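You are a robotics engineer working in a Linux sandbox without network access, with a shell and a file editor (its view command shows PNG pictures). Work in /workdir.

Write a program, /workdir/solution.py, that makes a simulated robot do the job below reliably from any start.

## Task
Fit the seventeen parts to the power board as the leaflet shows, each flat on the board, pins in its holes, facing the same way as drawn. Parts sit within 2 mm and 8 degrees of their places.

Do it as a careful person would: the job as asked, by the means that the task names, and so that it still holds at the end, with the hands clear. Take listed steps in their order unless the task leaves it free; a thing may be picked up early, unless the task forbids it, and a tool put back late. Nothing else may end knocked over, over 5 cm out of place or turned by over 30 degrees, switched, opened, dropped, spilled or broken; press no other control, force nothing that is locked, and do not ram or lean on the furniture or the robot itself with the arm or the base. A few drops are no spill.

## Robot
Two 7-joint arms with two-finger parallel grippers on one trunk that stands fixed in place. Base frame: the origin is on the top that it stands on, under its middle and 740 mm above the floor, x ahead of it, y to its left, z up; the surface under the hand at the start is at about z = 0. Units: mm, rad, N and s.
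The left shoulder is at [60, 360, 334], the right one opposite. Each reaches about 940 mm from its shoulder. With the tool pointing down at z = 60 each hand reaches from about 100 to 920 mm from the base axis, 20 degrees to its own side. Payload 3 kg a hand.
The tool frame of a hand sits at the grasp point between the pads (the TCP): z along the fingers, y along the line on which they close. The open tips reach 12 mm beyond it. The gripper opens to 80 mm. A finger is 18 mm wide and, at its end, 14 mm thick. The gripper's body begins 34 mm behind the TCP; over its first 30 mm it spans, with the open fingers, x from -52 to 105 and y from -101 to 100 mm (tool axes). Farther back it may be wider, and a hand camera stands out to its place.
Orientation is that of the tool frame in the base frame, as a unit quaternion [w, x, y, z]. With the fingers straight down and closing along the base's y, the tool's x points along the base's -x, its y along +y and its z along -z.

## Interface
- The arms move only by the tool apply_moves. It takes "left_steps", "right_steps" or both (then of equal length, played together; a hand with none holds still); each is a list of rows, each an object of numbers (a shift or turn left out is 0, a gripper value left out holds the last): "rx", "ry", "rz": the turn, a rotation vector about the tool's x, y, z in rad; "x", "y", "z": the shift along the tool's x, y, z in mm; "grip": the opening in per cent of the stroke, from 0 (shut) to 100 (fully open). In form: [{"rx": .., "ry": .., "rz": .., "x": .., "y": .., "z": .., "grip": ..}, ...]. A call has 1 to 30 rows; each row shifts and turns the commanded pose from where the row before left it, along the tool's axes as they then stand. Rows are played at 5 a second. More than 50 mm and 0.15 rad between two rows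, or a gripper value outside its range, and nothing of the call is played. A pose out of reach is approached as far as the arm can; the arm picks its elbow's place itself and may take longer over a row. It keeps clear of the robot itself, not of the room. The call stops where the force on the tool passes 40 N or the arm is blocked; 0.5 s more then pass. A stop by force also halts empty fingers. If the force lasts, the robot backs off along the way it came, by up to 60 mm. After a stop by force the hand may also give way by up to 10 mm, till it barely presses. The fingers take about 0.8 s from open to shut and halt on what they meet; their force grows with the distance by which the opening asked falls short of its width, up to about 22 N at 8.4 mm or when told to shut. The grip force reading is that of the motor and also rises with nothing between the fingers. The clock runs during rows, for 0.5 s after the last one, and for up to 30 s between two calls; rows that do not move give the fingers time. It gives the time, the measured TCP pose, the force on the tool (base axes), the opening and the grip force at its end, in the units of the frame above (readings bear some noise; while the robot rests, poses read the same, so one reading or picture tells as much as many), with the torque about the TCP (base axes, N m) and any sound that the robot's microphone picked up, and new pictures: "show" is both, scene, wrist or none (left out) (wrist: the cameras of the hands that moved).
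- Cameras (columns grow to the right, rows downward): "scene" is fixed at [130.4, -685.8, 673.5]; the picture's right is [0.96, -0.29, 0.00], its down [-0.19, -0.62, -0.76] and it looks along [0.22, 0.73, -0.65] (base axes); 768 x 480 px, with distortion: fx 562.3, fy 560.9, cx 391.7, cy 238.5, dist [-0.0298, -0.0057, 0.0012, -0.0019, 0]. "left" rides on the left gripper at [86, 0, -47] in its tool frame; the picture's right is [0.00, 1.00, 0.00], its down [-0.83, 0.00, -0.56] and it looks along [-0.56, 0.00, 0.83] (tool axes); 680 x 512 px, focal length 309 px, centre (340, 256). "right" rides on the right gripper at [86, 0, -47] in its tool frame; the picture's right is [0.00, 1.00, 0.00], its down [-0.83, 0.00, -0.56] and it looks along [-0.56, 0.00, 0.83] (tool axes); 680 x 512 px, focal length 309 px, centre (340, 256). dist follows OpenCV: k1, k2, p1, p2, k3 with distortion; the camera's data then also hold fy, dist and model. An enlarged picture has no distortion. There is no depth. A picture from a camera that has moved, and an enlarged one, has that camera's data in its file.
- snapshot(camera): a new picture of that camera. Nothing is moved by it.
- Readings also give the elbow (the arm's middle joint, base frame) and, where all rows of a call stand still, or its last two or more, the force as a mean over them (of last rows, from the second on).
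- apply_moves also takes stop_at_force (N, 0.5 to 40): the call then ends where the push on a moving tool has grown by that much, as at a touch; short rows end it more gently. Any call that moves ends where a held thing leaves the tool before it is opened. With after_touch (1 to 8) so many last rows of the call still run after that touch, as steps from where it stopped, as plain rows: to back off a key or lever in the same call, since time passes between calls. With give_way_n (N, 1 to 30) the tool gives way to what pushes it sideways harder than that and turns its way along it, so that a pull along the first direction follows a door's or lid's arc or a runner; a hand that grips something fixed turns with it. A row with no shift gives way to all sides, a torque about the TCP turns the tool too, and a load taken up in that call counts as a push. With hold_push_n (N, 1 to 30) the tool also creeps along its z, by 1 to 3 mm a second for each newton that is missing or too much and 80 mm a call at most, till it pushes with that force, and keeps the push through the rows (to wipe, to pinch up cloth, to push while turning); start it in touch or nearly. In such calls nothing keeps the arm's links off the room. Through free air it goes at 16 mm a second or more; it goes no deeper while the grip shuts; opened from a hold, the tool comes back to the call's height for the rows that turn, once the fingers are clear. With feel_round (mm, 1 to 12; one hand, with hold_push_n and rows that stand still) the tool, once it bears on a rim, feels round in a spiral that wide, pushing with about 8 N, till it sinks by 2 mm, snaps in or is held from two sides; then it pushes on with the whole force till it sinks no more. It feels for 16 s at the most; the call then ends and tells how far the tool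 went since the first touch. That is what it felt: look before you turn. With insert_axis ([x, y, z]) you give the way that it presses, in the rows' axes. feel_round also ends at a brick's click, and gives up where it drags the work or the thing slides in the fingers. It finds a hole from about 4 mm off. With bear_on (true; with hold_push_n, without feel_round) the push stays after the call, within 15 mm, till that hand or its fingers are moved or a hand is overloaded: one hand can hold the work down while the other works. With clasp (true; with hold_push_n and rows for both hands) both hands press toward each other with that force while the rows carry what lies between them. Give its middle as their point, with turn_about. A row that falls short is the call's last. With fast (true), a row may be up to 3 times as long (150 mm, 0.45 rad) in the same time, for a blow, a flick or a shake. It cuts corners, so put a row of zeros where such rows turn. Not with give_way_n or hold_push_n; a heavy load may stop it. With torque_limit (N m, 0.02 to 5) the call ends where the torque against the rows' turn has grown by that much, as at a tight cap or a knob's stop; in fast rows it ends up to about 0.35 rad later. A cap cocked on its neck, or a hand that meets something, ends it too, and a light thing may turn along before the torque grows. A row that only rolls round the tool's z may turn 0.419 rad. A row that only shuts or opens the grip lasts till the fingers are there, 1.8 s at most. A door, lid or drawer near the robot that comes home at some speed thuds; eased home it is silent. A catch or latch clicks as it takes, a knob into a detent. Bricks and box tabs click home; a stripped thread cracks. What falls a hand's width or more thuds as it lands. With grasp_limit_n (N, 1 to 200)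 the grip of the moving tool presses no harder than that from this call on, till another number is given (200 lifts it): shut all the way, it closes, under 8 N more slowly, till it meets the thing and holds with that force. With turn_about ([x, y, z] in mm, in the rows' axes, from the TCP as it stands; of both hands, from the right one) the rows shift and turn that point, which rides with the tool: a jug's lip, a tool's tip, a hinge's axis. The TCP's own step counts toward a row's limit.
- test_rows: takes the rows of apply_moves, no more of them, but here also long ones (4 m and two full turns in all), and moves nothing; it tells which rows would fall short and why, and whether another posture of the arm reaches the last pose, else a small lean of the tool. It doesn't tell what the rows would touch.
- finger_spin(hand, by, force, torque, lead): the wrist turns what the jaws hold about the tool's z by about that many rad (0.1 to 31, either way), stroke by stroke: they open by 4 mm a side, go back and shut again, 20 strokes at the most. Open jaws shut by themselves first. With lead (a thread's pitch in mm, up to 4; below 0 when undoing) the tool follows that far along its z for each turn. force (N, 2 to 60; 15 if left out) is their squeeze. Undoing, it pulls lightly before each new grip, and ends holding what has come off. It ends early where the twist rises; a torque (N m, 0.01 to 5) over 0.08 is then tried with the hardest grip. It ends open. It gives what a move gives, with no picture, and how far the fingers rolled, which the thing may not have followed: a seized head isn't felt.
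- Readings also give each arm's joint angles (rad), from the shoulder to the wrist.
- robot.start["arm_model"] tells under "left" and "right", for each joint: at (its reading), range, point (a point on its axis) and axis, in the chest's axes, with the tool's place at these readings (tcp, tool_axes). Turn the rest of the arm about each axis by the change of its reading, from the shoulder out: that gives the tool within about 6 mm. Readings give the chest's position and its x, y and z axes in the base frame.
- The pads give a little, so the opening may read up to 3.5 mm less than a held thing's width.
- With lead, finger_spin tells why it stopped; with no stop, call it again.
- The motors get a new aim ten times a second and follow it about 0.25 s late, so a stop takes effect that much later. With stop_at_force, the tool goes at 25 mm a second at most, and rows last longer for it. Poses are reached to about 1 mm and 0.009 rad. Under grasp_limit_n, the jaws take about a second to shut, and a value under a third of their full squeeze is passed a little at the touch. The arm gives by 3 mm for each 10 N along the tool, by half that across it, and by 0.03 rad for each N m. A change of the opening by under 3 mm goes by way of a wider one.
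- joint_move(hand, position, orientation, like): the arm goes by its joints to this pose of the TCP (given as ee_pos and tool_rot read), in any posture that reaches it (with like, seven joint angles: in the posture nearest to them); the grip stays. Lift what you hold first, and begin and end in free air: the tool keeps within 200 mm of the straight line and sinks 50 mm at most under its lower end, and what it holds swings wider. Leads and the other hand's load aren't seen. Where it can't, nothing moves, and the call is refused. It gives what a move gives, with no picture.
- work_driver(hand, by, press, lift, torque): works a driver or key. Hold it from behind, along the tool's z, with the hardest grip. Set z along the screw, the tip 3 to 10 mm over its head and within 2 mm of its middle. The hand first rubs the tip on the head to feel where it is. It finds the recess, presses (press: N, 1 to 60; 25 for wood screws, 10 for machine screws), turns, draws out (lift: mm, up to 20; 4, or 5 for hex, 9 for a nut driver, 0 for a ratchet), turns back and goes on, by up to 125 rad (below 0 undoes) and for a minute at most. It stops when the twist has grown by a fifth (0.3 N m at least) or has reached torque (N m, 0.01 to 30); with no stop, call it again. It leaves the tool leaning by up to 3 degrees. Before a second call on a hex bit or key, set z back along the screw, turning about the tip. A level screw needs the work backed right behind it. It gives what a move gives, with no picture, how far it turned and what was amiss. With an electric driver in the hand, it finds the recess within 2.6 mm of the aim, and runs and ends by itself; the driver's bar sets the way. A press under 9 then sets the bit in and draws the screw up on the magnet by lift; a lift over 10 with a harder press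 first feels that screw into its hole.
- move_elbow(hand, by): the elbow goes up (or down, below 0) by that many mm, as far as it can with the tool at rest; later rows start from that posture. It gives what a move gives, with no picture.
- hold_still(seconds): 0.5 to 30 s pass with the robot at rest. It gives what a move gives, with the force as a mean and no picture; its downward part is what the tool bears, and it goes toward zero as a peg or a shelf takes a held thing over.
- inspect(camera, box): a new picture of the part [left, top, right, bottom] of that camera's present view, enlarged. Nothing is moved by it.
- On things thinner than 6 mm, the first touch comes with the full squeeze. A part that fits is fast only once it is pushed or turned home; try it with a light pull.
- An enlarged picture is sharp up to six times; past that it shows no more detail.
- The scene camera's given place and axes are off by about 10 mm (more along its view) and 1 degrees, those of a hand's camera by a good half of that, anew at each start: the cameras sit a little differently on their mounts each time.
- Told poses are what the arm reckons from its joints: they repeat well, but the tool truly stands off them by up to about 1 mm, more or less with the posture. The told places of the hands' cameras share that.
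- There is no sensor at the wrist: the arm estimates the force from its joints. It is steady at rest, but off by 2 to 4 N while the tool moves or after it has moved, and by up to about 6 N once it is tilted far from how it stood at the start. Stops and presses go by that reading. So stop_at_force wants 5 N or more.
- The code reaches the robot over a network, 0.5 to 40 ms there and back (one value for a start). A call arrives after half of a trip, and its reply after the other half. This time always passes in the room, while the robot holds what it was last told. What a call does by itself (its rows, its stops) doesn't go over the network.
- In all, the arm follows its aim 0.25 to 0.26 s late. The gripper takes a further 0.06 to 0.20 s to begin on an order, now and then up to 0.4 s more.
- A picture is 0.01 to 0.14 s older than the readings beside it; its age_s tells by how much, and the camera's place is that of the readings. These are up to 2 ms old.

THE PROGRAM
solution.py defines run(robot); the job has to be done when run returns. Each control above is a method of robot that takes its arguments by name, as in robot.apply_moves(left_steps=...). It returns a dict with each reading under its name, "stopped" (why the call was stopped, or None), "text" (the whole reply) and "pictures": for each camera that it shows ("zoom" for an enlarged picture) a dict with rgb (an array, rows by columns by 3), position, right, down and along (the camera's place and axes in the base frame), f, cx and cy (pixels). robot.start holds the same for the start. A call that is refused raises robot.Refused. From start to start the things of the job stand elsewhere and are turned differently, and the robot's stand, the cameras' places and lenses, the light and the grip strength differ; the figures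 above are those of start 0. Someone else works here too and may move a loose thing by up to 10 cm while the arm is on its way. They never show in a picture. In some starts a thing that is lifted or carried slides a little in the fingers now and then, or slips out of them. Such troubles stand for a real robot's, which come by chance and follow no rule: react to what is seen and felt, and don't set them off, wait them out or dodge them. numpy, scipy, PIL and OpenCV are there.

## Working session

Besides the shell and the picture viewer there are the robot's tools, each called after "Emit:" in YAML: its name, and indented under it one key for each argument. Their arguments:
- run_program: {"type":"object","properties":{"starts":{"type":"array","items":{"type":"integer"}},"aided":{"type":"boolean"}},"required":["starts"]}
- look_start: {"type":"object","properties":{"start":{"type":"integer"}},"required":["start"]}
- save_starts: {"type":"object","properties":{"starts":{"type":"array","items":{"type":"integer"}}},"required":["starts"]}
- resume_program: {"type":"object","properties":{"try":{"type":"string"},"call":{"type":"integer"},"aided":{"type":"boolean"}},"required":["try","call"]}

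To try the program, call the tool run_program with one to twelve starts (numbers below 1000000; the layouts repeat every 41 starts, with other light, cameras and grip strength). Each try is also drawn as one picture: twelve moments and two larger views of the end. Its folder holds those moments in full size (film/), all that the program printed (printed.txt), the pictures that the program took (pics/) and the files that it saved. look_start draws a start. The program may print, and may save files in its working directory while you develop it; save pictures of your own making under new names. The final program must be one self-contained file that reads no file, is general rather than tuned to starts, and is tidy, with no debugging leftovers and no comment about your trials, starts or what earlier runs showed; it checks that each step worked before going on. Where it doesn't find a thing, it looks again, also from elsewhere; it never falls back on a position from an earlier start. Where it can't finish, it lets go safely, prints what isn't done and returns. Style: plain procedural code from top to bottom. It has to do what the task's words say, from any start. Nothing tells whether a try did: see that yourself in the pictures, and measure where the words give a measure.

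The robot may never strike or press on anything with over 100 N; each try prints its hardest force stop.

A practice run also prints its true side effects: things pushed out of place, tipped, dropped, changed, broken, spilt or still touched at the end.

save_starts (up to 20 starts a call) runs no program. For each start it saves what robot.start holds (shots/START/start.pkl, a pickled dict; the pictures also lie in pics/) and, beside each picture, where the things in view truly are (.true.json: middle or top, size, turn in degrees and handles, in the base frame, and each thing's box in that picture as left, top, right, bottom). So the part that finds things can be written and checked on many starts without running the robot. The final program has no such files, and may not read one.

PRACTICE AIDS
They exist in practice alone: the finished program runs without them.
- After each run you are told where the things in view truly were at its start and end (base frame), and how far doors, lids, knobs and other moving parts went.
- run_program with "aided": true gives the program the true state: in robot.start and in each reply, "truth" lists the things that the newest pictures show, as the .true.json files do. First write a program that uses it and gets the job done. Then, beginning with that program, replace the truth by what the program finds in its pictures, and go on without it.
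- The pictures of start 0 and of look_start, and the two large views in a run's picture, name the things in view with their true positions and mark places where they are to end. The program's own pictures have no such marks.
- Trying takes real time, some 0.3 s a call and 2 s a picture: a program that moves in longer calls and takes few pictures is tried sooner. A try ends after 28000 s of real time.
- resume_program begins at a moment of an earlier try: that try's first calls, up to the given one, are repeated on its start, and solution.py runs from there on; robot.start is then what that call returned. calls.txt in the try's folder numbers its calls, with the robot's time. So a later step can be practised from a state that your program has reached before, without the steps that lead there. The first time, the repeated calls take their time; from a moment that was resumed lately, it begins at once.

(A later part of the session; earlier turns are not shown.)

```bash
cd /workdir; cat src/60_plan*
```

```text
# ---------------------------------------------------------------- planning a move of a part

def faces(axis, xs, ys, zs):
    """A pair of faces for the fingers, across that axis of a box: their pose (y closes) and their half sizes."""
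    pose, half, _ = box(xs, ys, zs)
    turn = [spin(2, np.pi / 2), np.eye(4), spin(0, np.pi / 2)][axis]
    return pose @ turn, np.abs(half @ turn[:3, :3])


def outer_faces(kind, axis):
    width, depth, height = SIZES[kind]
    depth = 5 if kind in ROUND_KINDS and axis == 0 else depth
    return faces(axis, (-width / 2, width / 2), (-depth / 2, depth / 2), (-PIN_LENGTH * (axis == 2), height))


GRIPS = {kind: [outer_faces(kind, axis) for axis in ((0,) if kind in ROUND_KINDS else (0, 1))] for kind in PINS}
GRIPS["choke"] = [faces(0, (-11.5, 11.5), (-6, 6), (10, 19)), faces(1, (-9, 9), (-6.5, 6.5), (8, 24))]
GRIPS["transformer"] = [faces(0, (-17.3, 17.3), (-6, 6), (7, 31)), faces(1, (-10, 10), (-12.7, 12.7), (10, 27))]
GRIPS["heat sink"][1:] = [faces(1, (8 * side, 17.5 * side), (-6.9, 6.9), (0, 37.8)) for side in (1, -1)]
FACE_POINTS = grid(np.linspace(-0.85, 0.85, 7), [0], np.linspace(-0.85, 0.85, 7))
PAD_CORNERS = grid((-PAD_HALF_WIDTH, PAD_HALF_WIDTH), [0], [PAD_TIP])
STEADY_KINDS = ("buzzer", "choke", "transformer")
MOVE_COST = 7.0
HOVER = 36.0
SET_DOWN_TILTS = (-34 * DEGREE, 48 * DEGREE)


def moves_left(up):
    """How many moves a part may still need if its own z axis points up by that much: standing, lying or on its head."""
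    return 1 if up > 0.75 else 2 if up > -0.75 else 3


def board_targets(hand, place):
    """The seats at a place on the board: two for a part that looks the same after a half turn."""
    board = SimpleNamespace(kind="board", pose=cell.boards[hand].pose, holes=holes_for(open_places()))
    return [SimpleNamespace(plate=board, seat=seat_of(hand, place) @ turn, cost=0.0)
            for turn in spin(2, [0.0] if place[0] in POLAR_KINDS else [0, np.pi])]


def way_out(pose):
    """The most upward direction in which the fingers slide off what is between them."""
    return unit(np.eye(3)[2] - pose[2, 1] * pose[:3, 1])


def raised(pose, height):
    return frame(way_out(pose) * height) @ pose


def crowding(poses, opening, width, boxes):
    """A cost for how near the hand comes to the boxes in each pose; infinite where it would touch."""
    riders = hand_boxes(opening, width)
    fingers, body = box_gaps(poses, riders[:6], boxes, 4.0), box_gaps(poses, riders[6:], boxes, 9.0)
    costs = 0.06 * ((4 - fingers) ** 2).sum(1) + 0.025 * ((9 - body) ** 2).sum(1)
    return np.where((fingers.min(1) > 0.3) & (body.min(1) > 1.5), costs, np.inf)


def tries_at(part):
    return sum(length(pose[:3, 3] - middle_of(part)) < 30 for pose in cell.tried)


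def setback_costs(poses):
    """A cost for tool poses like those that have already been tried for the present place."""
    costs = np.zeros(len(poses))
    for distance, angle in (apart(poses, tried) for tried in cell.tried):
        costs += 3 * np.exp(-(angle / 0.4) ** 2 - (distance / 30) ** 2)
    return costs


def onward_costs(kind, stands, place, boxes):
    """What it costs to take a part that stands in each of these poses from above, and on to its place."""
    costs = []
    for turn, hand in itertools.product(range(4), HANDS):
        grasp = frame((0, 0, SIZES[kind][2] + 3), (0, 0, turn * np.pi / 2)) @ FINGERS_DOWN
        width = SIZES[kind][1 - turn % 2]
        goals = np.array([*stands, *([target.seat for target in board_targets(hand, place)] if place else [])]) @ grasp
        own = crowding(goals, width + 5, width, boxes) + 0.5 * postures(hand, goals, boxes, PARKED)[1]
        costs.append(own[:len(stands)] + (min(own[len(stands):].min(), 10) if place else 0))
    return np.min(costs, 0)


def foam_targets(part, place, boxes):
    """The free seats in which the part's pins fit holes of the foam, each with the cost of going on from there."""
    pins, targets = cell.models[part.kind].tips * (1, 1, 0), []
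    for pad in cell.fixtures[1:3]:
        for one, two in itertools.permutations(pad.holes, 2):
            if abs(length(two - one) - length(pins[1] - pins[0])) < 1.1:
                yaw = np.arctan2(*(two - one)[1::-1]) - np.arctan2(*(pins[1] - pins[0])[1::-1])
                pose = frame((one + two) / 2, (0, 0, yaw)) @ frame(-(pins[0] + pins[1]) / 2)
                misfit = length(apply(pose, pins)[:, None] - pad.holes).min(1).max()
                free = box_gaps((pad.pose @ pose @ frame((0, 0, 6)))[None], BOUNDS[part.kind], boxes).min() > 4
                if misfit < 0.55 and free:
                    targets.append(SimpleNamespace(plate=pad, seat=pad.pose @ pose, cost=MOVE_COST + 10 * misfit ** 2))
    onward = onward_costs(part.kind, [target.seat for target in targets], place, boxes) if targets else []
    for target, cost in zip(targets, onward):
        target.cost += max(cost - 1.5, 0)
    return [target for target in targets if target.cost < np.inf]


def pad_under(part):
    """The pad on which a part was found and has not been moved since."""
    tips = apply(part.pose, cell.models[part.kind].tips)
    return next((pad for pad in cell.fixtures[1:3] if not part.laid and is_over(pad, tips, 2).any()), None)


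def is_stuck(part):
    """Whether the part was found with its pins sunk in the foam, which may hold them fast."""
    tips, pad = apply(part.pose, cell.models[part.kind].tips), pad_under(part)
    return pad and part.pose[2, 2] > 0.75 and np.any((tips[:, 2] < FOAM_TOP - 1.5) & (tips[:, 2] > 6) & is_over(pad, tips, 2))


def pried(part, pose, width):
    """The tool canted over the tip of a finger that holds the pad down, as far as there is room, and the lift that gives."""
    pad, best = pad_under(part), (pose, 0.0)
    lever, boxes = width / 2 + 14, obstacles(part, pad)
    angles = np.linspace(0.1, min(np.arcsin(12.5 / lever), 31 * DEGREE), 10)
    for side in (1, -1):
        edge = pose @ frame((0, side * lever, PAD_TIP))
        pressed = frame((0, 0, np.clip(FOAM_TOP - 1.5 - edge[2, 3], -6, 0))) @ edge
        goals = pressed @ spin(0, side * angles) @ inverse(edge) @ pose
        count = (box_gaps(goals, hand_boxes(width)[6:], boxes).min(1) > 0).sum()
        if count and is_over(pad, edge[:3, 3], -2):
            lift = lever * np.sin(angles[count - 1]) - 3 * (not is_over(pad, edge[:3, 3], -14))
            best = max(best, (goals[count - 1], lift), key=lambda choice: choice[1])
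    return best


def ways_to_hold(part, cants):
    """The ways to turn the tool to a pair of the part's faces; in some, the closing fingers turn the part a little."""
    kind, level = part.kind, levelled(part.kind, part.pose)
    grips = [(*grip, 0.0) for grip in GRIPS[kind]] + [(*outer_faces(kind, 2), 3.0)]
    squared = [part.pose] + [level] * bool(apart(level, part.pose)[1] > 0.1)
    if kind in ROUND_KINDS:
        rolls = spin(2, np.arctan2(-part.pose[2, 0], part.pose[2, 1]) + np.radians(np.arange(0, 180, 20)))
        grips[:1] = [(roll @ grips[0][0], *grips[0][1:]) for roll in rolls]
    if kind not in ROUND_KINDS or abs(level[2, 2]) < 0.5:
        # In a gap beside the board or a pad, the fingers only have room along its edge.
        edge = level[:2, np.abs(level[2, :3]).argmin()]
        skews = [(np.arctan2(*plate.pose[1::-1, 0]) - np.arctan2(*edge[::-1]) + np.pi / 4) % (np.pi / 2) - np.pi / 4
                 for plate in cell.fixtures[:3] if gap_to(middle_of(part), [plate]) < 25]
        skews += [-0.5, -0.25, 0.25, 0.5] + [np.mean(skews or 0)] * (len(skews) > 1)
        squared += list(nudged(kind, level, np.outer(skews, np.eye(6)[5])))
    turns = (spin(2, [0, np.pi])[:, None] @ spin(1, np.radians(np.arange(0, 360, 3.75)))).reshape(-1, 4, 4)
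    body = apply(part.pose, np.vstack([cell.models[kind].body, cell.models[kind].tips]))
    ways = []
    for (face, half, cost), held, cant in itertools.product(grips, squared, cants):
        held = nudged(kind, held, np.r_[0, 0, 0, cant * unit(np.cross((held @ face)[:3, 1], (0, 0, 1)))])
        skew, picks = apart(held, part.pose)[1], held @ face @ turns
        across = (body - picks[0, :3, 3]) @ picks[0, :3, 1]
        slope = abs(picks[0, 2, 1])
        fine = skew < 0.01 and slope < 0.3 and abs(level[2, 2]) < 0.5
        usable = (picks[:, 2, 2] < -0.42) & (slope < 0.6) & (np.arange(len(turns)) % (1 if fine else 3) == 0)
        ways += [SimpleNamespace(held=held, grasp=face @ turn, width=2 * half[1], span=2 * np.abs(across).max(),
                                 patch=(FACE_POINTS * half) @ turn[:3, :3], area=4 * half[0] * half[2], holds=None,
                                 cost=cost + 5 * skew + 2 * slope + 1.5 * (1 + pick[2, 2]))
                 for turn, pick in zip(turns[usable], picks[usable])]
    return ways


def holds_of(part, way, boxes):
    """The grasps, slid over the faces, that hold well and stay clear: their poses, costs and offsets from the middle."""
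    if way.holds is None:
        pick = way.held @ way.grasp
        shifts, out = grid(np.arange(-12, 12.1, 2), [0], np.arange(-28, 7, 2)), way_out(pick)
        tips = apply(pick, PAD_CORNERS)[:, 2].min() - abs(pick[2, 1]) * (way.span / 2 + 17) + shifts @ pick[2, :3]
        rises = np.maximum(ground_at(middle_of(part))[0] + 1.5 - tips, 0) / out[2]
        shifts = (shifts + np.outer(rises, out @ pick[:3, :3]))[rises < 2]
        patch, grasps = way.patch - shifts[:, None], way.grasp @ frame(shifts)
        along = np.minimum(PAD_TIP - patch[..., 2], patch[..., 2] - PAD_BACK)
        touch = np.clip(np.minimum(PAD_HALF_WIDTH - np.abs(patch[..., 0]), along) / 2.5, 0, 1) + 1e-6
        area = touch.mean(1) * way.area
        levers = apply(way.grasp, touch @ way.patch / touch.sum(1)[:, None]) - MIDDLES[part.kind]
        costs = np.where(area > min(14, 0.2 * way.area), 30 / area + 0.03 * length(levers), np.inf)
        if is_stuck(part):
            low = frame((0, 0, FOAM_TOP + PAD_TIP + 2 - pick[2, 3])) @ pick
            costs += 0.7 * np.abs(tips[rises < 2] - FOAM_TOP) + 1.2 * max(11 - pried(part, low, way.width)[1], 0)
            costs += 0.4 * min(np.ptp(cell.models[part.kind].tips @ way.grasp[:3, 1]), 8)
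        for height in (40, 0, 18):
            usable = np.isfinite(costs)
            own = crowding(frame(out * height) @ way.held @ grasps[usable], way.span + 4.5, way.width, boxes)
            costs[usable] += np.where(np.isfinite(own) & (height > 0), 0, own)
        way.holds = [values[np.isfinite(costs)] for values in (grasps, costs, levers)]
    return way.holds


def leaned(kind, grasps, leans):
    """The tool poses, in a seat's axes, that put the pins in while the part still leans about the closing line."""
    tips = frame((0, 0, -PIN_LENGTH))
    turns = tips @ frame(turn=grasps[..., :3, 1] * np.asarray(leans)[..., None]) @ inverse(tips)
    turns[..., 2, 3] -= apply(turns, cell.models[kind].body)[..., 2].min(-1)
    return turns @ grasps


def leans_for(kind, grasp):
    """The leans with which a part that is held so may go into holes, so that the tool tilts less, and their costs."""
    tilt = np.arctan2(grasp[2, 0], -grasp[2, 2])
    leans = -np.sign(tilt) * np.radians(np.arange(0, 16, 3) if abs(tilt) > 24 * DEGREE else [0])
    gapes = np.abs(np.sin(leans)) * (grasp[1::-1, 1] ** 2 @ SIZES[kind][:2]) / 2
    costs = 2.5 * np.abs(tilt + leans) + 3 * abs(grasp[2, 1]) + 0.8 * gapes + 0.6 * gapes ** 2
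    usable = (gapes < 1.55) & (np.abs(tilt + leans - 8 * DEGREE) < 55 * DEGREE) & (abs(grasp[2, 1]) < 0.3)
    return leans[usable], costs[usable]


def end_in_holes(hand, part, way, boxes, targets):
    """The best plan that ends with the part's pins in the holes of one of the targets."""
    (grasps, costs, levers), (leans, lean_costs) = holds_of(part, way, boxes), leans_for(part.kind, way.grasp)
    if not len(grasps) or not targets:
        return None
    local = leaned(part.kind, way.grasp, leans) @ inverse(way.grasp) @ grasps[:, None]
    goals = np.array([target.seat for target in targets])[:, None, None] @ local
    joints, efforts = postures(hand, goals[:, costs.argmin(), len(leans) // 2], boxes, way.joints)
    efforts = 0.5 * efforts + setback_costs(goals[:, costs.argmin(), 0]) + [target.cost for target in targets]
    efforts += apart(goals[:, 0, 0], way.held)[0] / 400
    costs = (2 * costs + 0.12 * length(levers[:, :2]))[:, None] + lean_costs
    costs = efforts[:, None, None] + costs + 0.2 * np.maximum(4 - apply(local, PAD_CORNERS)[..., 2].min(-1), 0)
    best = SimpleNamespace(way=way, cost=np.inf)
    for batch in np.split(np.argsort(costs, None)[:np.isfinite(costs).sum()], [20, 100, 300, 700, 1500])[:-1]:
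        at = np.unravel_index(batch, costs.shape)
        if len(batch) and costs[at][0] + 0.8 < best.cost:
            totals = costs[at] + crowding(goals[at], way.width + 4, way.width, boxes)
            target, grasp, lean = np.array(at)[:, totals.argmin()]
            if totals.min() < best.cost:
                best = SimpleNamespace(way=way, cost=totals.min(), grasp=grasps[grasp], target=targets[target],
                                       lean=leans[lean], release=goals[target, grasp, lean], joints=joints[target])
    return best if best.cost < np.inf else None


def rests_for(part, grasp):
    """The ways to lay a part that is held so on the foam: which side is up, how the tool tilts, and the cost."""
    kind, rests = part.kind, []
    tilt = np.arctan2(*-grasp[np.abs(grasp[:3, 1]).argmin() if abs(grasp[2, 1]) > 0.5 else 2, [0, 2]])
    for tilt in (np.arange(4) * np.pi / 2 - tilt + np.pi) % (2 * np.pi) - np.pi:
        ahead, across, down = (grasp @ spin(1, -tilt))[:3, :3].T
        base, breadth, height = np.abs([ahead, across, down]) ** 2 @ SIZES[kind]
        standing = down[2] < -0.5
        lean = abs(tilt - np.clip(tilt, *SET_DOWN_TILTS)) / (0.25 if standing else np.arctan2(base, height))
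        cost = MOVE_COST * moves_left(-down[2]) + 6 * lean ** 2 + (3 if standing else 0.3 * height / min(base, breadth))
        cost += MOVE_COST * (part.laid and moves_left(-down[2]) >= moves_left(part.pose[2, 2]))
        if lean < 0.7 and (kind in STEADY_KINDS or not standing):
            rests.append(SimpleNamespace(up=-down, tilt=np.clip(tilt, *SET_DOWN_TILTS), cost=cost))
    return rests


def release_poses(kind, grasps, tilt):
    """The tool poses that lay a part down at the origin, and how far it then still has to sink."""
    poses = np.tile(FINGERS_DOWN @ spin(1, tilt), (len(grasps), 1, 1))
    parts = poses @ inverse(grasps)
    bottoms = apply(parts, np.vstack([cell.models[kind].body, cell.models[kind].tips]))[..., 2].min(1)
    lowest = np.minimum(bottoms, apply(poses[0], PAD_CORNERS)[:, 2].min() - 1.0)
    poses[:, :3, 3] = -np.c_[apply(parts, MIDDLES[kind])[:, :2], lowest]
    return poses, bottoms - lowest


def end_on_foam(hand, part, way, boxes, rest):
    """The best plan that ends with the part resting so on the foam; its spot is chosen later."""
    grasps, costs, _ = holds_of(part, way, boxes)
    if not len(grasps):
        return None
    releases, sinks = release_poses(part.kind, grasps, rest.tilt)
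    costs = costs + np.where(sinks < (15 if cell.load[hand] else 4), 0.25 * sinks + 0.08 * sinks ** 2, np.inf)
    plan = SimpleNamespace(way=way, cost=rest.cost + costs.min(), grasp=grasps[costs.argmin()], target=None, rest=rest,
                           release=releases[costs.argmin()])
    return plan if plan.cost < np.inf else None


def find_spot(hand, part, plan, boxes):
    """Puts the plan's release on the foam where the part can well be picked up again; tells whether there is room."""
    lying, width = plan.release @ inverse(plan.grasp), plan.way.width
    onward = lying[:3, 2 if abs(lying[2, 2]) < 0.5 else 1]
    again = frame((0, 0, 17), (0, 0, np.arctan2(onward[1], onward[0]))) @ FINGERS_DOWN
    again, flatter = again @ spin(1, np.radians((45, 57)) * (lying[2, 2] < 0.5))
    choices = grid(range(-60, 61, 20), range(-60, 61, 20), [0], [0], [0], np.radians(range(0, 360, 30)))
    spots = np.concatenate([pad.pose @ frame(choices[:, :3], choices[:, 3:]) for pad in cell.fixtures[1:3]])
    room = point_gaps(spots[:, :3, 3] + (0, 0, 8), [own for own in boxes if own[0][2, 3] > 15]).min(1)
    room -= length(SIZES[part.kind]) / 2
    shift, turn = apart(spots @ plan.release, plan.way.held @ plan.grasp)
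    costs = shift / 300 + 0.3 * turn + np.maximum(45 - room, 0) / 12 + setback_costs(spots @ plan.release)
    costs += np.maximum(400 - length(spots[:, :2, 3] - (60, 360 * SIDE[hand])), 0) / 100
    for batch in np.split(np.argsort(costs + 100 * (room < 12))[:(room >= 12).sum()], [150, 400]):
        totals = costs[batch] + sum(crowding(spots[batch] @ pose, plan.way.span + 12, width, boxes)
                                    for pose in (plan.release, again))
        totals += 0.5 * np.minimum(crowding(spots[batch] @ flatter, width + 6, width, boxes), 4)
        chosen = np.argsort(totals)[:min(np.isfinite(totals).sum(), 40)]
        if len(chosen):
            joints, efforts = postures(hand, spots[batch[chosen]] @ plan.release, boxes, plan.way.joints)
            efforts += np.min([postures(taker, spots[batch[chosen]] @ again, boxes, PARKED)[1] for taker in HANDS], 0)
            best = np.argmin(totals[chosen] + efforts)
            if np.isfinite(efforts[best]):
                plan.release, plan.joints = spots[batch[chosen[best]]] @ plan.release, joints[best]
                return True
    return False


def in_reach(hand, plan, boxes):
    """Whether the arm can come down from above to the plan's end, and to its grasp if that is still to be taken."""
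    stops = [(plan.release, plan.joints)] + [(plan.way.held @ plan.grasp, plan.way.joints)] * (not cell.load[hand])
    return all(postures(hand, np.array([pose, raised(pose, HOVER)]), boxes, joints)[1].max() < 20 for pose, joints in stops)


def best_plan(hand, part, place, ways, boxes):
    """The best of the ways with its end: at the place if there is one and that works, else on the foam."""
    ends, plans = [], []
    on_foam = functools.cache(lambda: foam_targets(part, place, boxes))
    for way in ways:
        least = way.cost + leans_for(part.kind, way.grasp)[1].min(initial=np.inf)
        # A standing buzzer's turn shows only by its pins, and the camera sees those only from low down.
        if least < np.inf and (part.kind != "buzzer" or way.held[2, 2] < 0.75 or way.grasp[2, 0] < -0.33):
            ends += [(least, way, "board")] * bool(place) + [(least + MOVE_COST, way, "holes")]
        ends += [(way.cost + rest.cost, way, rest) for rest in rests_for(part, way.grasp)]
    for least, way, end in sorted(ends, key=lambda end: end[0]) + [(np.inf, None, None)]:
        while plans and plans[0].cost < least + 2.0:
            best = plans.pop(0)
            if (best.target or find_spot(hand, part, best, boxes)) and in_reach(hand, best, boxes):
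                return best
        if end in ("board", "holes"):
            plan = end_in_holes(hand, part, way, boxes, board_targets(hand, place) if end == "board" else on_foam())
        else:
            plan = end and end_on_foam(hand, part, way, boxes, end)
        if plan:
            plan.cost += way.cost
            plans = sorted(plans + [plan], key=lambda plan: plan.cost)
    return None


def plan_move(hand, part, place):
    """The best next move of a loose part with that hand; the hand is canted sideways only if nothing else works."""
    boxes = obstacles(part)
    for cants in ([0.0], [-0.14, 0.14], [-0.28, 0.28]):
        ways = ways_to_hold(part, cants)
        picks = np.array([frame((0, 0, 8)) @ way.held @ way.grasp for way in ways])
        joints, efforts = postures(hand, picks, boxes)
        for way, own, cost in zip(ways, joints, 0.5 * efforts + setback_costs(picks)):
            way.joints, way.cost = own, way.cost + cost
        plan = best_plan(hand, part, place, [way for way in ways if way.cost < np.inf], boxes)
        if plan:
            return plan
    return None


def plan_end(hand, place):
    """The best end for the move of the part that the hand holds, as it really sits in the fingers."""
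    part = cell.load[hand]
    grasp, width = inverse(part.in_hand), width_of(hand) + 0.5
    way = SimpleNamespace(held=part.pose, grasp=grasp, width=width, span=width, cost=0.0, joints=joints_of(hand),
                          holds=(grasp[None], np.zeros(1), np.zeros((1, 3))))
    return best_plan(hand, part, place, [way], [(pose, half, margin - 0.6) for pose, half, margin in obstacles(part)])
```

```bash
cd /workdir; cat src/70_handle* src/80_run*
```

```text
# ---------------------------------------------------------------- handling the parts

def touch_down(hand, goal, step=5.0):
    """Moves the tool slowly to the goal, stopping at a touch; tells how far short of it the tool ends."""
    slide(hand, goal, step, stop_at_force=7)
    return apart(tool(hand), goal)[0]


def hover(hand, goal, part, before):
    """Takes the tool through free air to a pose near the part's work."""
    joints, effort = postures(hand, goal[None], obstacles(part), before)
    return bool(np.isfinite(effort[0])) and go(hand, joints[0])


def widest_opening(pose, span, boxes):
    """How far the fingers may open round a part there while they keep about as far off other things as off it."""
    def gaps(margin):
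        return box_gaps(np.array([pose, raised(pose, 12)]), finger_boxes(span + 2 * margin), boxes).min(0)

    roomy = [margin for margin in (3, 4, 5.5, 7) if np.all(gaps(margin) > np.minimum(gaps(2.2) - 0.3, 0.6 * margin))]
    return span + 2 * max(roomy, default=2.2)


def glance(hand, part, pose):
    """A fine view of a part near the fingers, taken from where the hand is."""
    point = apply(pose, MIDDLES[part.kind])
    return prepare(take_picture(hand, point, 85), all_but(part), point, 40, 0.3, True)


def holes_seen(hand, pad):
    """How many holes of the pad show as they would if it lay flat, about where it is known to be."""
    return fit_holes(take_picture(hand), pad, (5, 5, 0.1, 1e-4, 1e-4, 0.05))[1] if pad else 0


def lift_out(hand, pad, holes):
    """Lifts the gripped part and tells whether it came free; where the pad comes up too, sets it down and pries."""
    start, part = cell.aim[hand], cell.load[hand]
    for prying in (True,) if is_stuck(part) else (False, True):
        if prying:
            slide(hand, pried(part, start, width_of(hand))[0], 0.35)
        slide(hand, frame((0, 0, 12)) @ cell.aim[hand], 6)
        slide(hand, frame((0, 0, 40)) @ start, 14)
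        if holes < 5 or width_of(hand) < 4 or holes_seen(hand, pad) > holes / 3:
            return True
        touch_down(hand, start)
    return False


def pick_up(hand, part, plan):
    """Grips the part as planned and lifts it; tells whether the hand holds it."""
    way, pick, pad = plan.way, plan.way.held @ plan.grasp, pad_under(part)
    opening = widest_opening(pick, way.span, obstacles(part))
    set_grip(hand, opening)
    if not hover(hand, raised(pick, HOVER), part, way.joints):
        return False
    view = glance(hand, part, part.pose)
    seen = polish(part.kind, part.pose, [view], (0.3, 0.3, 0.1, 0.003, 0.003, 0.01), (4, 3, 2, 1.5, 1))
    shift = apply(seen, MIDDLES[part.kind]) - middle_of(part)
    if quality_of(part.kind, seen, [view]) < 0.2 - 0.05 * tries_at(part) or length(shift) > 3.5:
        return False
    pick, holes = frame(shift) @ pick, holes_seen(hand, pad)
    slide(hand, raised(pick, 22), 8)
    if touch_down(hand, pick) < min(3 + 2 * tries_at(part), 7):
        if cell.reading["stopped"]:
            slide(hand, raised(tool(hand), 1.2))
        part.in_hand, planned = inverse(tool(hand)) @ pick @ inverse(plan.grasp), inverse(plan.grasp)
        set_grip(hand, 0)
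        # A finger that is meant to bear on the pins' tips may pass between them.
        excess = width_of(hand) + 0.8 - way.width
        part.in_hand[1, 3] = planned[1, 3] + planned[1, 2] * excess / 2
        if -3 - PIN_LENGTH * abs(planned[1, 2]) < excess < 3:
            cell.load[hand], part.views = part, []
            if lift_out(hand, pad, holes):
                return still_holds(hand)
            cell.load[hand] = None
        set_grip(hand, max(opening, width_of(hand) + 5))
    slide(hand, raised(pick, 45), 12)
    look_again(middle_of(part))
    return False


def still_holds(hand):
    """Tells whether the part is still between the fingers; if it is not, looks for it."""
    part = cell.load[hand]
    if part is None or width_of(hand) > 4 and not cell.reading["stopped"]:
        return part is not None
    set_grip(hand, 0)
    if width_of(hand) > 4:
        return True
    cell.load[hand], part.pose = None, frame((*tool(hand)[:2, 3], 0))
    look_again(middle_of(part))
    return False


def held_pose(kind, before, view, down):
    """A part's pose in the fingers as the view shows it, and whether it has slid or turned there."""
    shifts = grid(np.arange(-8, 8.1, 0.5), [0], np.arange(-8, 8.1, 0.5), [0], [0], [0])
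    kept = polish(kind, before, [view], (0.25, 0.3, 0.25, 0.002, 0.008, 0.002), (4, 3, 2, 1.5, 1))
    shifted = nudged(kind, before, shifts)
    merits = np.divide(*agreement(kind, shifted, [view], 2))
    downward = unit(shifts[:, :3]) @ unit(down + (0, 0, 1)) > 0.8
    sagged = shifted[np.where(downward, merits - 0.008 * length(shifts), -1).argmax()]
    slid = shifted[(merits - 0.025 * length(shifts)).argmax()]
    turns = grid(range(-8, 9, 2), [0], range(-8, 17, 2), [0], np.radians(range(-30, 31, 6)), [0])
    turned = search(kind, nudged(kind, before, turns), [view], np.array([1.5, 0.5, 1.5, 0, 0.1, 0]), False)[0]
    poses = np.array([kept] + [polish(kind, pose, [view], (shift, 0.3, shift, turn / 4, turn, turn / 4))
                               for pose, shift, turn in ((sagged, 0.4, 0.008), (slid, 0.4, 0.008), (turned, 2.0, 0.1))])
    # In the hand's shadow the paints may be far off, so the edges alone have to speak for a change as well.
    outlined = SimpleNamespace(**vars(view) | {"evidence": 0 * view.evidence})
    qualities, edges = (np.divide(*agreement(kind, poses, [own], 3)) for own in (view, outlined))
    doubts = (0, 0.03, 0.03, 0.15) + np.minimum(0.03 * mismatch(kind, poses, kept)[0], (0, 0.07, 0.15, 0.15))
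    index = np.argmax((qualities - qualities[0] - doubts) * (qualities > 0.22) * (edges > edges[0] + (0, 0, 0.03, 0.03)))
    return poses[index], index > 0


def measure_hold(hand):
    """Finds from a picture how the part sits in the fingers."""
    part = cell.load[hand]
    kind, view = part.kind, glance(hand, part, tool(hand) @ part.in_hand)
    view.tool = np.eye(4)
    part.in_hand, moved = held_pose(kind, part.in_hand, view, -tool(hand)[2, :3])
    part.views = [view] + part.views * (not moved)
    if kind in ROUND_KINDS:
        rolls = np.radians(np.arange(-90, 90, 3) if kind == "buzzer" else np.arange(-12, 13, 2))
        part.in_hand = best_of(kind, part.in_hand @ spin(2, rolls), part.views)


def let_go(hand):
    """Opens the fingers as far as there is room, and lifts them off the part."""
    part, pose = cell.load[hand], tool(hand)
    set_grip(hand, widest_opening(pose, width_of(hand) + 1, obstacles(part)))
    cell.load[hand], part.pose, part.laid = None, pose @ part.in_hand, True
    slide(hand, raised(pose, HOVER), 9)


def set_down(hand, plan):
    """Lays the held part on the foam as planned; tells whether it did."""
    part = cell.load[hand]
    cell.tried.append(plan.release)
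    if not hover(hand, raised(plan.release, HOVER), part, plan.joints):
        return False
    slide(hand, raised(plan.release, 22), 8)
    touch_down(hand, plan.release)
    let_go(hand)
    part.pose = lowered(part.kind, levelled(part.kind, part.pose)[None])[0]
    return True


def feel_for_holes(hand):
    """Rubs the held part's pins round on what they stand on till they sink in."""
    cell.reading = cell.robot.apply_moves(**{hand + "_steps": [{"z": 0.0}] * 4}, hold_push_n=8, feel_round=3,
                                          insert_axis=(-tool(hand)[2, :3]).tolist())
    cell.aim[hand] = tool(hand)


def pins_are_in(hand, seat, depth, play):
    """Whether the tips of the held part's pins are at least that deep, and within the play of the seat's holes."""
    part = cell.load[hand]
    tips = cell.models[part.kind].tips
    found = apply(inverse(seat) @ tool(hand) @ part.in_hand, tips)
    return width_of(hand) > 4 and found[:, 2].max() < -depth and length((found - tips).mean(0)[:2]) < play


def insert(hand, plan):
    """Lines the held part up over its holes and lowers its pins into them; gives the seat if they went in."""
    def goal_for(seat):
        return seat @ leaned(part.kind, inverse(part.in_hand), plan.lean)

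    part, plate, seat = cell.load[hand], plan.target.plate, plan.target.seat
    play = 3.5 if plate.kind == "board" else 18
    cell.tried.append(plan.release)
    if not hover(hand, raised(plan.release, HOVER), part, plan.joints):
        return None
    seat = fit_holes(take_picture(hand), plate, (1, 1, 1, 1e-4, 1e-4, 1e-4))[0] @ inverse(plate.pose) @ seat
    for twist in np.radians((0, 0, 10, -10, 20, -20) if part.kind == "buzzer" else (0, 0)):
        if not still_holds(hand):
            break
        measure_hold(hand)
        goal = goal_for(seat @ spin(2, twist))
        if box_gaps(goal[None], hand_boxes(width_of(hand) + 3), obstacles(part)).min() < -0.5:
            break
        depth = -apply(inverse(seat) @ goal @ part.in_hand, cell.models[part.kind].tips)[:, 2].max() / 2
        if touch_down(hand, frame((0, 0, 7)) @ goal) < 4:
            lag = np.clip((goal - tool(hand))[:2, 3], -1, 1)
            touch_down(hand, frame((*lag, -1.2)) @ goal, 1)
            if not pins_are_in(hand, seat, depth, play):
                feel_for_holes(hand)
            if pins_are_in(hand, seat, depth, play):
                # The tool also gets this low where the part has given way in the fingers.
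                measure_hold(hand)
                if pins_are_in(hand, seat, depth / 2, play):
                    dragged = (tool(hand) @ part.in_hand - seat)[:2, 3] * (plate.kind == "pad")
                    return frame((*dragged, 0)) @ seat
        slide(hand, frame((0, 0, 24)) @ tool(hand), 6)
    return None


def press_home(hand, plan, seat):
    """Presses a part whose pins are in its holes flat on the board; one that leans is first let sink upright."""
    part = cell.load[hand]
    if plan.lean:
        set_grip(hand, width_of(hand) + 4.5)
        slide(hand, frame((*(seat @ inverse(part.in_hand) - tool(hand))[:2, 3], 0)) @ tool(hand))
        part.in_hand = inverse(tool(hand)) @ seat
        set_grip(hand, 0)
    slide(hand, frame((0, 0, -3.5)) @ tool(hand), 1, stop_at_force=16)
    slide(hand, tool(hand))


def is_seated(kind, seat, views):
    """Whether the views show a part of that kind flat in its seat and facing the right way."""
    pose = polish(kind, seat, views, (0.5, 0.5, 0.1 * len(views), 0.02, 0.02, 0.02))
    distance, angle = mismatch(kind, pose, seat)
    quality, turned = (quality_of(kind, pose @ spin(2, turn), views) for turn in (0, np.pi))
    return distance < 2 and angle < 6 * DEGREE and quality > 0.15 and quality > turned - 0.04


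def stand_in_holes(hand, plan, place):
    """Stands the held part in the planned holes of the board or the foam; tells whether it was let go there."""
    part, seat, on_board = cell.load[hand], insert(hand, plan), plan.target.plate.kind == "board"
    if seat is None:
        find_pads_near(hand, plan.target.seat[:3, 3])
        return False
    if on_board:
        press_home(hand, plan, seat)
    let_go(hand)
    part.checked = is_seated(part.kind, seat, [glance(hand, part, seat)]) and apart(seat, plan.target.seat)[0] < 5
    part.pose = seat if part.checked else plan.target.seat
    if on_board and part.checked:
        part.place = place
    elif on_board:
        examine(hand, part)
    return True


def deliver(hand, place):
    """Takes the held part to its place or to the foam; where neither works, lowers it onto what is below it."""
    for attempt in range(6):
        measure_hold(hand)
        plan = plan_end(hand, place if attempt < 2 else None)
        if plan is None:
            break
        if (stand_in_holes(hand, plan, place) if plan.target else set_down(hand, plan)) or not still_holds(hand):
            return
    touch_down(hand, frame((0, 0, -tool(hand)[2, 3])) @ tool(hand))
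    let_go(hand)


def move_part(part, place):
    """Takes a part one move nearer to sitting at its place, or to the foam; tells whether there was a way to."""
    plans = {}
    for hand in hands_for(middle_of(part)):
        plans[hand] = plan_move(hand, part, place)
        if plans[hand] and plans[hand].cost < MOVE_COST * (moves_left(part.pose[2, 2]) - 0.3):
            break
    hand = min(plans, key=lambda hand: plans[hand].cost if plans[hand] else np.inf)
    if not part.checked:
        if not examine(hand, part) or part.place:
            return True
        plans[hand] = plan_move(hand, part, place)
    plan, part.checked = plans[hand], False
    if plan and pick_up(hand, part, plan):
        deliver(hand, place)
    elif plan:
        cell.tried.append(plan.way.held @ plan.grasp)
    return plan is not None


# ---------------------------------------------------------------- the job

def fill(place):
    """Works on the parts of the place's kind until one of them sits there; tells whether that happened."""
    surveys, cell.tried = 0, []
    for _ in range(12):
        if place not in open_places():
            break
        loose = [part for part in cell.parts if not part.place]
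        own = sorted((part for part in loose if part.kind == place[0]),
                     key=lambda part: moves_left(part.pose[2, 2]) + 0.3 * tries_at(part) - part.pose[2, 3] / 50)
        if not own:
            surveys += 1
            if surveys > 2:
                break
            survey()
        elif not any(move_part(part, place) for part in own):
            near = sorted(loose, key=lambda part: length(middle_of(part) - middle_of(own[0])))[1:4]
            any(move_part(part, None) for part in near if length(middle_of(part) - middle_of(own[0])) < 60)
    return place not in open_places()


def clear_arm_feet():
    """Takes the parts beside the arms' feet to the foam, since a filled board may bar the way to them."""
    for part in list(cell.parts):
        if any(part is known for known in cell.parts) and length(np.abs(middle_of(part)[:2]) - (60, 360)) < 145:
            move_part(part, None)


def check_board():
    """Looks at each half of the board from three sides, and closely at any part that doesn't seem to sit right."""
    for side in (1, -1):
        point, pictures = apply(cell.fixtures[0].pose, (58 * side, 0, 12)), []
        hand = hands_for(point)[0]
        for _ in range(3):
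            picture = look(hand, point, 170, 230, fresh_view(point, pictures, 58 * DEGREE, 45 * DEGREE))
            pictures += [picture] * (picture is not None)
        for part in [part for part in cell.parts if part.place and part.place[1] * side > 0]:
            views = [prepare(picture, all_but(part), middle_of(part), 40, lenient=True) for picture in pictures]
            if not views or not is_seated(part.kind, seat_of(hand, part.place), views):
                part.checked = False
                examine(hand, part)


def run(robot):
    vars(cell).update(robot=robot, reading=robot.start, wall=610, fixtures=[], parts=[], refuted=[], tried=[], tints={}, boards={},
                      barred={hand: [] for hand in HANDS}, load=dict.fromkeys(HANDS), mounts=dict.fromkeys(HANDS, CAMERA_MOUNT),
                      models={kind: build_model(kind) for kind in SOLIDS}, random=np.random.default_rng(0))
    cell.aim = {hand: tool(hand) for hand in HANDS}
    if set_up():
        survey()
        clear_arm_feet()
        for _ in range(3):
            for place in open_places():
                fill(place)
            check_board()
            if not open_places():
                break
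    for hand in HANDS:
        park(hand)
    left = [f"{kind} at ({x}, {y})" for kind, x, y in open_places()]
    print("Not fitted: " + ", ".join(left) if left else "All seventeen parts are fitted.")
```

```bash
cd /workdir; cat src/50_look* src/55_find*
```

```text
# ---------------------------------------------------------------- looking

def hands_for(point):
    """The hands in the order in which they suit a place; the one at work is favoured."""
    def unease(hand):
        working = apart(tool(hand), links(hand, PARKED)[6])[0] > 10
        return abs(length(point[:2] - (60, 360 * SIDE[hand])) - 500) - 150 * working
    return sorted(HANDS, key=unease)


def look(hand, point, span, distance, judge, target=None):
    """Takes the camera to the reachable view of the point that the judge likes best, and takes a picture."""
    heading = np.arctan2(-tool(hand)[0, 1], tool(hand)[1, 1])
    yaw, tilt, right, down, stretch = grid(np.radians(np.arange(0, 360, 30)), np.radians((0, 17, 34)), (-0.45, 0, 0.45),
                                           (-0.35, -0.05), (1.0, 1.5)).T
    goals = spin(2, heading + yaw) @ FINGERS_DOWN @ spin(1, tilt)
    cameras = goals @ cell.mounts[hand]
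    toward = -(cameras[:, :3, :3] @ unit(np.c_[right, down, np.ones_like(right)])[..., None])[..., 0]
    goals[:, :3, 3] = point + toward * distance * stretch[:, None] - cameras[:, :3, 3]
    shift, turn = apart(goals, tool(hand))
    boxes, sight = obstacles(), point + toward[:, None] * np.geomspace(14, distance, 14)[:, None]
    hidden = np.clip(8 - point_gaps(sight, obstacles(target)).min((1, 2)), 0, 8) / 8
    fingered = np.maximum(down + span / 2 / (distance * stretch) - 0.3, 0)
    costs = judge(goals, toward) + 0.5 * turn + shift / 500 + 3 * hidden + 8 * fingered + 2 * (stretch - 1)
    for batch in np.array_split(np.argsort(costs), 12):
        batch = batch[box_gaps(goals[batch], hand_boxes(width_of(hand)), boxes).min(1) > 18]
        if len(batch):
            joints, effort = postures(hand, goals[batch], boxes)
            for index in np.argsort(effort + costs[batch])[:2]:
                if np.isfinite(effort[index]) and go(hand, joints[index]):
                    return take_picture(hand, point, span)
    return None


def fresh_view(point, pictures, height, gap):
    """A judge that likes views from that high an angle which lie the gap away from those of the pictures."""
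    def judge(goals, toward):
        costs = 3 * np.abs(np.arcsin(np.clip(toward[:, 2], -1, 1)) - height)
        for picture in pictures:
            between = np.arccos(np.clip(toward @ unit(camera_of(picture)[:3, 3] - point), -1, 1))
            costs += 6 * np.maximum(gap - between, 0)
        return costs
    return judge


def hole_matches(picture, plate, shift, reach):
    """For each hole in the picture, how much the board or pad round its expected place looks like one, every 0.25 mm."""
    half = int((reach + 3) * 4)
    offsets = np.dstack([*np.meshgrid(*[np.arange(-half, half + 1) / 4] * 2), np.zeros((2 * half + 1,) * 2)]) + shift
    radius = np.hypot(*np.mgrid[-12:13, -12:13]) / 4
    pattern = np.select([radius < 1.1, radius < 2.3], [0, 1], 0.25 if plate.kind == "board" else 1)
    pattern, red, matches = cv2.GaussianBlur(np.float32(pattern), (0, 0), 1.2), np.float32(picture.rgb[..., 0]), {}
    for index, hole in enumerate(plate.holes):
        if np.all(np.abs(pixels(picture, apply(plate.pose, hole + shift)) - (340, 256)) < (328, 244)):
            flat = cv2.remap(red, np.float32(pixels(picture, apply(plate.pose, offsets + hole))), None, cv2.INTER_CUBIC)
            matches[index] = cv2.matchTemplate(flat, pattern, cv2.TM_CCOEFF_NORMED)
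    return matches


def peak(match):
    """The offset in mm of a match's best place from its middle, and its height."""
    row, column = np.add(np.unravel_index(match[1:-1, 1:-1].argmax(), match[1:-1, 1:-1].shape), 1)
    fine = [(after - before) / 2 / max(2 * here - before - after, abs(after - before), 1e-6)
            for before, here, after in (match[row, column - 1:column + 2], match[row - 1:row + 2, column])]
    return np.r_[(np.add((column, row), fine) - len(match) // 2) / 4, 0], match[row, column]


def find_holes(picture, plate, reach):
    """The holes that show in the picture: their places on the board or pad, and in the picture."""
    matches = hole_matches(picture, plate, np.zeros(3), reach)
    if len(matches) < 2:
        return np.zeros((0, 3)), np.zeros((0, 2))
    votes = sum(cv2.dilate(np.maximum(match, 0) ** 4, np.ones((5, 5))) for match in matches.values())
    shift = peak(cv2.GaussianBlur(votes, (0, 0), 2))[0]
    peaks = {index: peak(match) for index, match in hole_matches(picture, plate, shift, 2.5).items()}
    good = [index for index in peaks if peaks[index][1] > 0.65]
    seen = plate.holes[good] + shift + np.reshape([peaks[index][0] for index in good], (-1, 3))
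    return plate.holes[good], pixels(picture, apply(plate.pose, seen))


def calibrate(hand, guess):
    """Finds how the hand's camera sits, and the board's pose as this arm reckons it, from views of the holes."""
    def errors(values):
        cell.mounts[hand] = CAMERA_MOUNT @ frame(values[:3], values[3:6])
        board.pose = guess @ frame(values[6:9], values[9:])
        misses = [(pixels(picture, apply(board.pose, holes)) - spots).ravel() for picture, holes, spots in found]
        return np.concatenate(misses + [values / [4, 4, 4, 0.01, 0.01, 0.01, 30, 30, 0.5, 0.002, 0.002, 0.1]])

    def judge(goals, toward):
        costs = 3 * np.abs(toward[:, 2] - 0.93)
        for picture, _, _ in found:
            costs += 4 * np.maximum(1.1 - apart(goals, picture.tool)[1], 0)
            costs += np.abs(goals[:, 2, 2] - picture.tool[2, 2]) < 0.08
        return costs

    found, values = [], np.zeros(12)
    board = cell.boards[hand] = SimpleNamespace(kind="board", pose=guess, holes=holes_for(PLACES))
    for _ in range(7):
        picture = look(hand, guess[:3, 3], 190, 240, judge) if len(found) < 4 else None
        if picture is None:
            break
        holes, spots = find_holes(picture, board, 18)
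        if len(holes) >= 14:
            found.append((picture, holes, spots))
            values = least_squares(errors, values, loss="soft_l1", f_scale=0.7, x_scale="jac").x
            errors(values)
    return len(found) >= 3


def fit_holes(picture, plate, slack):
    """The pose of the board or pad as its holes in the picture give it, and how many of them bear that out."""
    def errors(change):
        misses = pixels(picture, apply(nudged(plate.kind, plate.pose, change), holes)) - spots
        return np.r_[misses.ravel(), change / slack]

    holes, spots = find_holes(picture, plate, 3 * slack[0])
    fit = least_squares(errors, np.zeros(6), loss="soft_l1", f_scale=0.7, x_scale=slack)
    count = (length(fit.fun[:-6].reshape(-1, 2)) < 1.5).sum()
    return nudged(plate.kind, plate.pose, fit.x * (count > 1)), count


def fit_fixture(kind, views, about, xs, ys, yaws):
    """The best fit of a fixture among level poses about the given one."""
    choices = grid(xs, ys, [0], [0], [0], np.radians(yaws))
    poses = search(kind, about @ frame(choices[:, :3], choices[:, 3:]), views, np.array([10, 10, 0, 0, 0, 0.08]))
    pose = polish(kind, poses[0], views, (9, 9, 0.01, 1e-5, 1e-5, 0.1))
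    return SimpleNamespace(kind=kind, pose=pose, holes=holes_for(PLACES if kind == "board" else []),
                           doubt=3.0 if kind == "leaflet" else 0.5)


def is_over(pad, points, margin=0.0):
    return np.all(np.abs(apply(inverse(pad.pose), points))[..., :2] < np.add((80, 76.5), margin), -1)


def find_pad(hand, pad):
    """Finds just where a foam pad lies now, since it slides easily, and which kit's holes it has."""
    centre, steps = np.r_[pad.pose[:2, 3], FOAM_TOP], range(-100, 101, 20)
    picture = look(hand, centre, 250, 250, fresh_view(centre, [], 70 * DEGREE, 0))
    if picture is None:
        return
    view = prepare(picture, [thing for thing in cell.fixtures if thing is not pad], centre, 1000, 1.2)
    rough = fit_fixture("pad", [view], frame(centre, turn_of(pad.pose) * (0, 0, 1)), steps, steps, range(-36, 37, 12))
    kits = [SimpleNamespace(kind="pad", pose=rough.pose, holes=holes_for(kit)) for kit in KITS]
    poses, counts = zip(*[fit_holes(picture, kit, (3, 3, 0.1, 1e-4, 1e-4, 0.03)) for kit in kits])
    if max(counts) > 5:
        shift = poses[np.argmax(counts)] @ inverse(pad.pose)
        for thing in [part for part in cell.parts if is_over(pad, middle_of(part))] + [pad]:
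            thing.pose = shift @ thing.pose
        pad.holes = kits[np.argmax(counts)].holes
        map_ground()


def find_pads_near(hand, point):
    for pad in cell.fixtures[1:3]:
        if is_over(pad, point, 45):
            find_pad(hand, pad)


def wide_picture(hand, y):
    """A picture of the whole table from high up; it also gives the colour cast of the hand's camera."""
    joints, effort = postures(hand, (frame((330, y, 400)) @ FINGERS_DOWN @ spin(1, 14 * DEGREE))[None], obstacles())
    if np.isfinite(effort[0]):
        go(hand, joints[0])
    picture = take_picture(hand)
    colours = cv2.blur(picture.rgb[:330, 120:560].astype(np.float32), (5, 5))[::3, ::3].reshape(-1, 3) + 1
    usual = np.median(colours, 0)
    for _ in range(4):
        usual = np.median(colours[np.argsort(length(np.log(colours / usual)))[:len(colours) // 3]], 0)
    cell.tints[hand] = usual
    return picture


def fit_board(pictures):
    views = [prepare(picture, []) for picture in pictures]
    return fit_fixture("board", views, frame((0, 0, BOARD_TOP)), range(140, 520, 20), range(-660, 661, 20),
                       range(-120, -59, 12))


def fit_surroundings(pictures, board):
    """Finds the foam pad on each side of the board and the leaflet behind it."""
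    views = [prepare(picture, [board]) for picture in pictures]
    under, level = frame([(*board.pose[:2, 3], height) for height in (0, FOAM_TOP)])
    things = [fit_fixture("pad", views, level, range(-120, 121, 20), side * np.arange(200, 381, 20), range(-126, -53, 12))
              for side in (1, -1)]
    things.append(fit_fixture("leaflet", views, under, range(90, 260, 15), range(-160, 161, 20), range(-24, 25, 6)))
    cell.fixtures = [board] + things
    map_ground()


def set_up():
    """Finds the board, the pads and the leaflet and calibrates both cameras; tells whether that worked."""
    cell.unknown = [box((150, 700), (-1200, 1200), (0, 290))]
    for hand in HANDS:
        draw_back(hand)
    pictures = [wide_picture("right", -150)]
    board = fit_board(pictures)
    pictures.append(wide_picture("right", np.clip(board.pose[1, 3] - 130, -630, 0)))
    fit_surroundings(pictures, fit_board(pictures))
    board = cell.fixtures[0]
    cell.wall = board.pose[0, 3] + 395
    cell.unknown = [box((150, 900), (board.pose[1, 3] + 610, 1500), (0, 200))]
    if not calibrate("right", board.pose) or not calibrate("left", cell.boards["right"].pose):
        return False
    pictures.append(wide_picture("left", np.clip(board.pose[1, 3] + 130, -120, 60)))
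    board.pose = frame((cell.boards["left"].pose - cell.boards["right"].pose)[:3, 3] / 2) @ cell.boards["right"].pose
    fit_surroundings(pictures, board)
    return True


def look_over(point, span=250, height=75 * DEGREE):
    """Two steep pictures of the table round a point, from one hand."""
    for hand in hands_for(point):
        pictures = []
        for _ in range(2):
            fresh = fresh_view(point, pictures, height, 32 * DEGREE)
            picture = look(hand, point, span, 300, lambda goals, toward: fresh(goals, toward) + 2 * goals[:, 0, 1] ** 2)
            pictures += [picture] * (picture is not None)
        if pictures:
            return pictures
    return []


# ---------------------------------------------------------------- finding the parts

# The paints that give parts away, the plainest first: how much of it must show, and the kinds that it may mean.
MARKS = {"yellow": (0.3, ["film capacitor", "transformer"]), "blue": (0.25, ["can capacitor"]),
         "copper": (0.2, ["choke"]), "green": (0.3, ["terminal block"]), "red": (0.25, ["red socket"]),
         "ivory": (0.25, ["white socket"]), "metal": (0.17, ["heat sink"]), "black": (0.35, ["relay", "buzzer"])}
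WORK_AREA = (290, 535)


def middle_of(part):
    return apply(part.pose, MIDDLES[part.kind])


def in_work_area(point):
    behind, aside, _ = apply(inverse(cell.fixtures[3].pose), point)
    return np.all(np.abs(point - cell.fixtures[0].pose[:3, 3])[:2] < WORK_AREA) and (behind < 2 or abs(aside) > 218)


def hints(picture):
    """The places where the picture shows something that may be a part: its paint, how plainly, and where."""
    view = prepare(picture, all_but(None), on_level(picture, (340, 256), 0), 1000, 0.7)
    scale = view.focal / np.median(view.distance)
    plain = np.isin(view.paints, [PAINT_NAMES.index(name) for name in ("table", "foam")])
    free = ~np.isin(view.paints, [PAINT_NAMES.index(name) for name in ("any", "paper", "drawing")])
    found = []
    for paint, (least, _) in MARKS.items():
        shown, size = view.evidence[PAINT_NAMES.index(paint)], 5 * scale
        if paint == "metal":
            shown, size = np.where(plain, length(view.fields[2]), 3 * shown), 10 * scale
        heat = cv2.GaussianBlur(np.maximum(shown, 0) * free, (0, 0), size, borderType=cv2.BORDER_CONSTANT)
        heat -= cv2.blur(heat, (int(12 * size),) * 2)
        tops = (heat > 0.6 * least) & (heat == cv2.dilate(heat, np.ones((int(10 * scale) * 2 + 1,) * 2)))
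        for row, column in np.argwhere(tops):
            point = camera_of(view)[:3, 3] + unit(rays(view, (column, row))) * (view.distance[row, column] - 12)
            if in_work_area(point):
                found.append((paint, heat[row, column] / least, point))
    return found


def views_of(point, pictures, things, reach=45.0, grain=0.5):
    """Up to three views of the point, all from the hand whose pictures show it best."""
    def room(picture):
        spot = pixels(picture, point)
        return np.minimum(spot, (680, 512) - spot).min()

    hand = max(HANDS, key=lambda hand: sum(np.clip(room(other), 0, 50) for other in pictures if other.hand == hand))
    ranked = sorted((other for other in pictures if other.hand == hand and room(other) > 10), key=room, reverse=True)
    return [prepare(picture, things, point, reach, grain) for picture in ranked[:3]]


def gap_to(point, things):
    return min((point_gaps(apply(inverse(thing.pose), point), BOUNDS[thing.kind]).min() for thing in things), default=99)


def missing(kind):
    return sum(place[0] == kind for place in PLACES) - sum(part.kind == kind for part in cell.parts)


def times_refuted(part):
    return sum(kind == part.kind and length(point - middle_of(part)) < 12 for kind, point in cell.refuted)


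def spot_parts(pictures, least):
    """Adds the missing parts that the pictures show, with at least that quality, to the known ones."""
    def belief(part):
        return part.quality - 0.15 * times_refuted(part)

    found = [hint for picture in pictures for hint in hints(picture)]
    tried, doubtful = [], []
    for paint, plainness, point in sorted(found, key=lambda hint: (hint[1] < 1, list(MARKS).index(hint[0]), -hint[1])):
        kinds = MARKS[paint][1]
        known = any(paint == other and length(point - place) < 12 for other, place in tried)
        likely = [part.kind for part in doubtful if belief(part) > 0.25 and plainness < 1]
        if known or not any(missing(kind) > likely.count(kind) for kind in kinds) or gap_to(point, cell.parts) < 5:
            continue
        tried.append((paint, point))
        views = views_of(point, pictures, all_but(None))
        if views:
            part = max((fit_part(kind, views, point) for kind in kinds), key=lambda part: part.score)
            if in_work_area(middle_of(part)) and times_refuted(part) < 2 + 2 * (part.quality > 0.4):
                (cell.parts if belief(part) > 0.4 and missing(part.kind) else doubtful).append(part)
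    for part in sorted(doubtful, key=belief, reverse=True):
        if part.quality > least and missing(part.kind) and gap_to(middle_of(part), cell.parts) > 4:
            cell.parts.append(part)


def survey():
    """Finds the pads and all the loose parts anew, over the whole work area; each time from other places."""
    centre = np.r_[cell.fixtures[0].pose[:2, 3], 10] + cell.random.uniform(-1, 1, 3) * (35, 60, 0) * bool(cell.parts)
    pictures = []
    for row, y in enumerate((420, 210, 0, -210, -420)):
        for x in (-95, 95)[::(-1) ** row]:
            pictures += look_over(centre + (x, y, 0))
        if row % 2:
            pad = cell.fixtures[1 + row // 2]
            find_pad(hands_for(pad.pose[:3, 3])[0], pad)
    cell.parts = [part for part in cell.parts if part.place]
    spot_parts(pictures, 0.06)


def look_again(point, sure=True):
    """Finds the loose parts near the point anew, and looks everywhere if one that was surely there is then missing."""
    count = len(cell.parts)
    find_pads_near(hands_for(point)[0], point)
    pictures = look_over(point)
    cell.parts = [part for part in cell.parts if part.place or length(middle_of(part) - point) > 60]
    spot_parts(pictures, 0.22)
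    if len(cell.parts) < count - (not sure):
        survey()


def seat_of(hand, place):
    """The pose in which a part sits rightly at its place, as that arm reckons."""
    return cell.boards[hand].pose @ frame((*place[1:], 0))


def open_places():
    return [place for place in PLACES if not any(part.place == place for part in cell.parts)]


def examine(hand, part):
    """Finds a part's pose from close by, and its place if it sits at one; tells whether it is where it was thought."""
    find_pads_near(hand, middle_of(part))
    point, views, seen, part.place = middle_of(part), [], part, None
    for height in np.radians((58, 52, 42, 42)):
        picture = look(hand, point, 85, 150, fresh_view(point, views, height, 58 * DEGREE), part)
        views += [prepare(picture, all_but(part), point, 42, lenient=ground_at(point)[1] > 20)] if picture else []
        if picture and len(views) > 1:
            seen = fit_part(part.kind, views, point, 8, seen.pose)
            if seen.quality < 0.1 or seen.lead > 13 and seen.quality > 0.3:
                break
    if seen.quality < (0.15 if times_refuted(part) or part.laid else 0.3):
        cell.refuted += [(part.kind, point)] * (1 + (seen.quality < 0.1))
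        look_again(point, part.quality > 0.3)
        return False
    part.pose, part.quality = seen.pose, seen.quality
    for place in open_places():
        distance, angle = mismatch(part.kind, part.pose, seat_of(hand, place))
        if place[0] == part.kind and distance < 2.4 and angle < 7 * DEGREE:
            part.place = place
    return True
```

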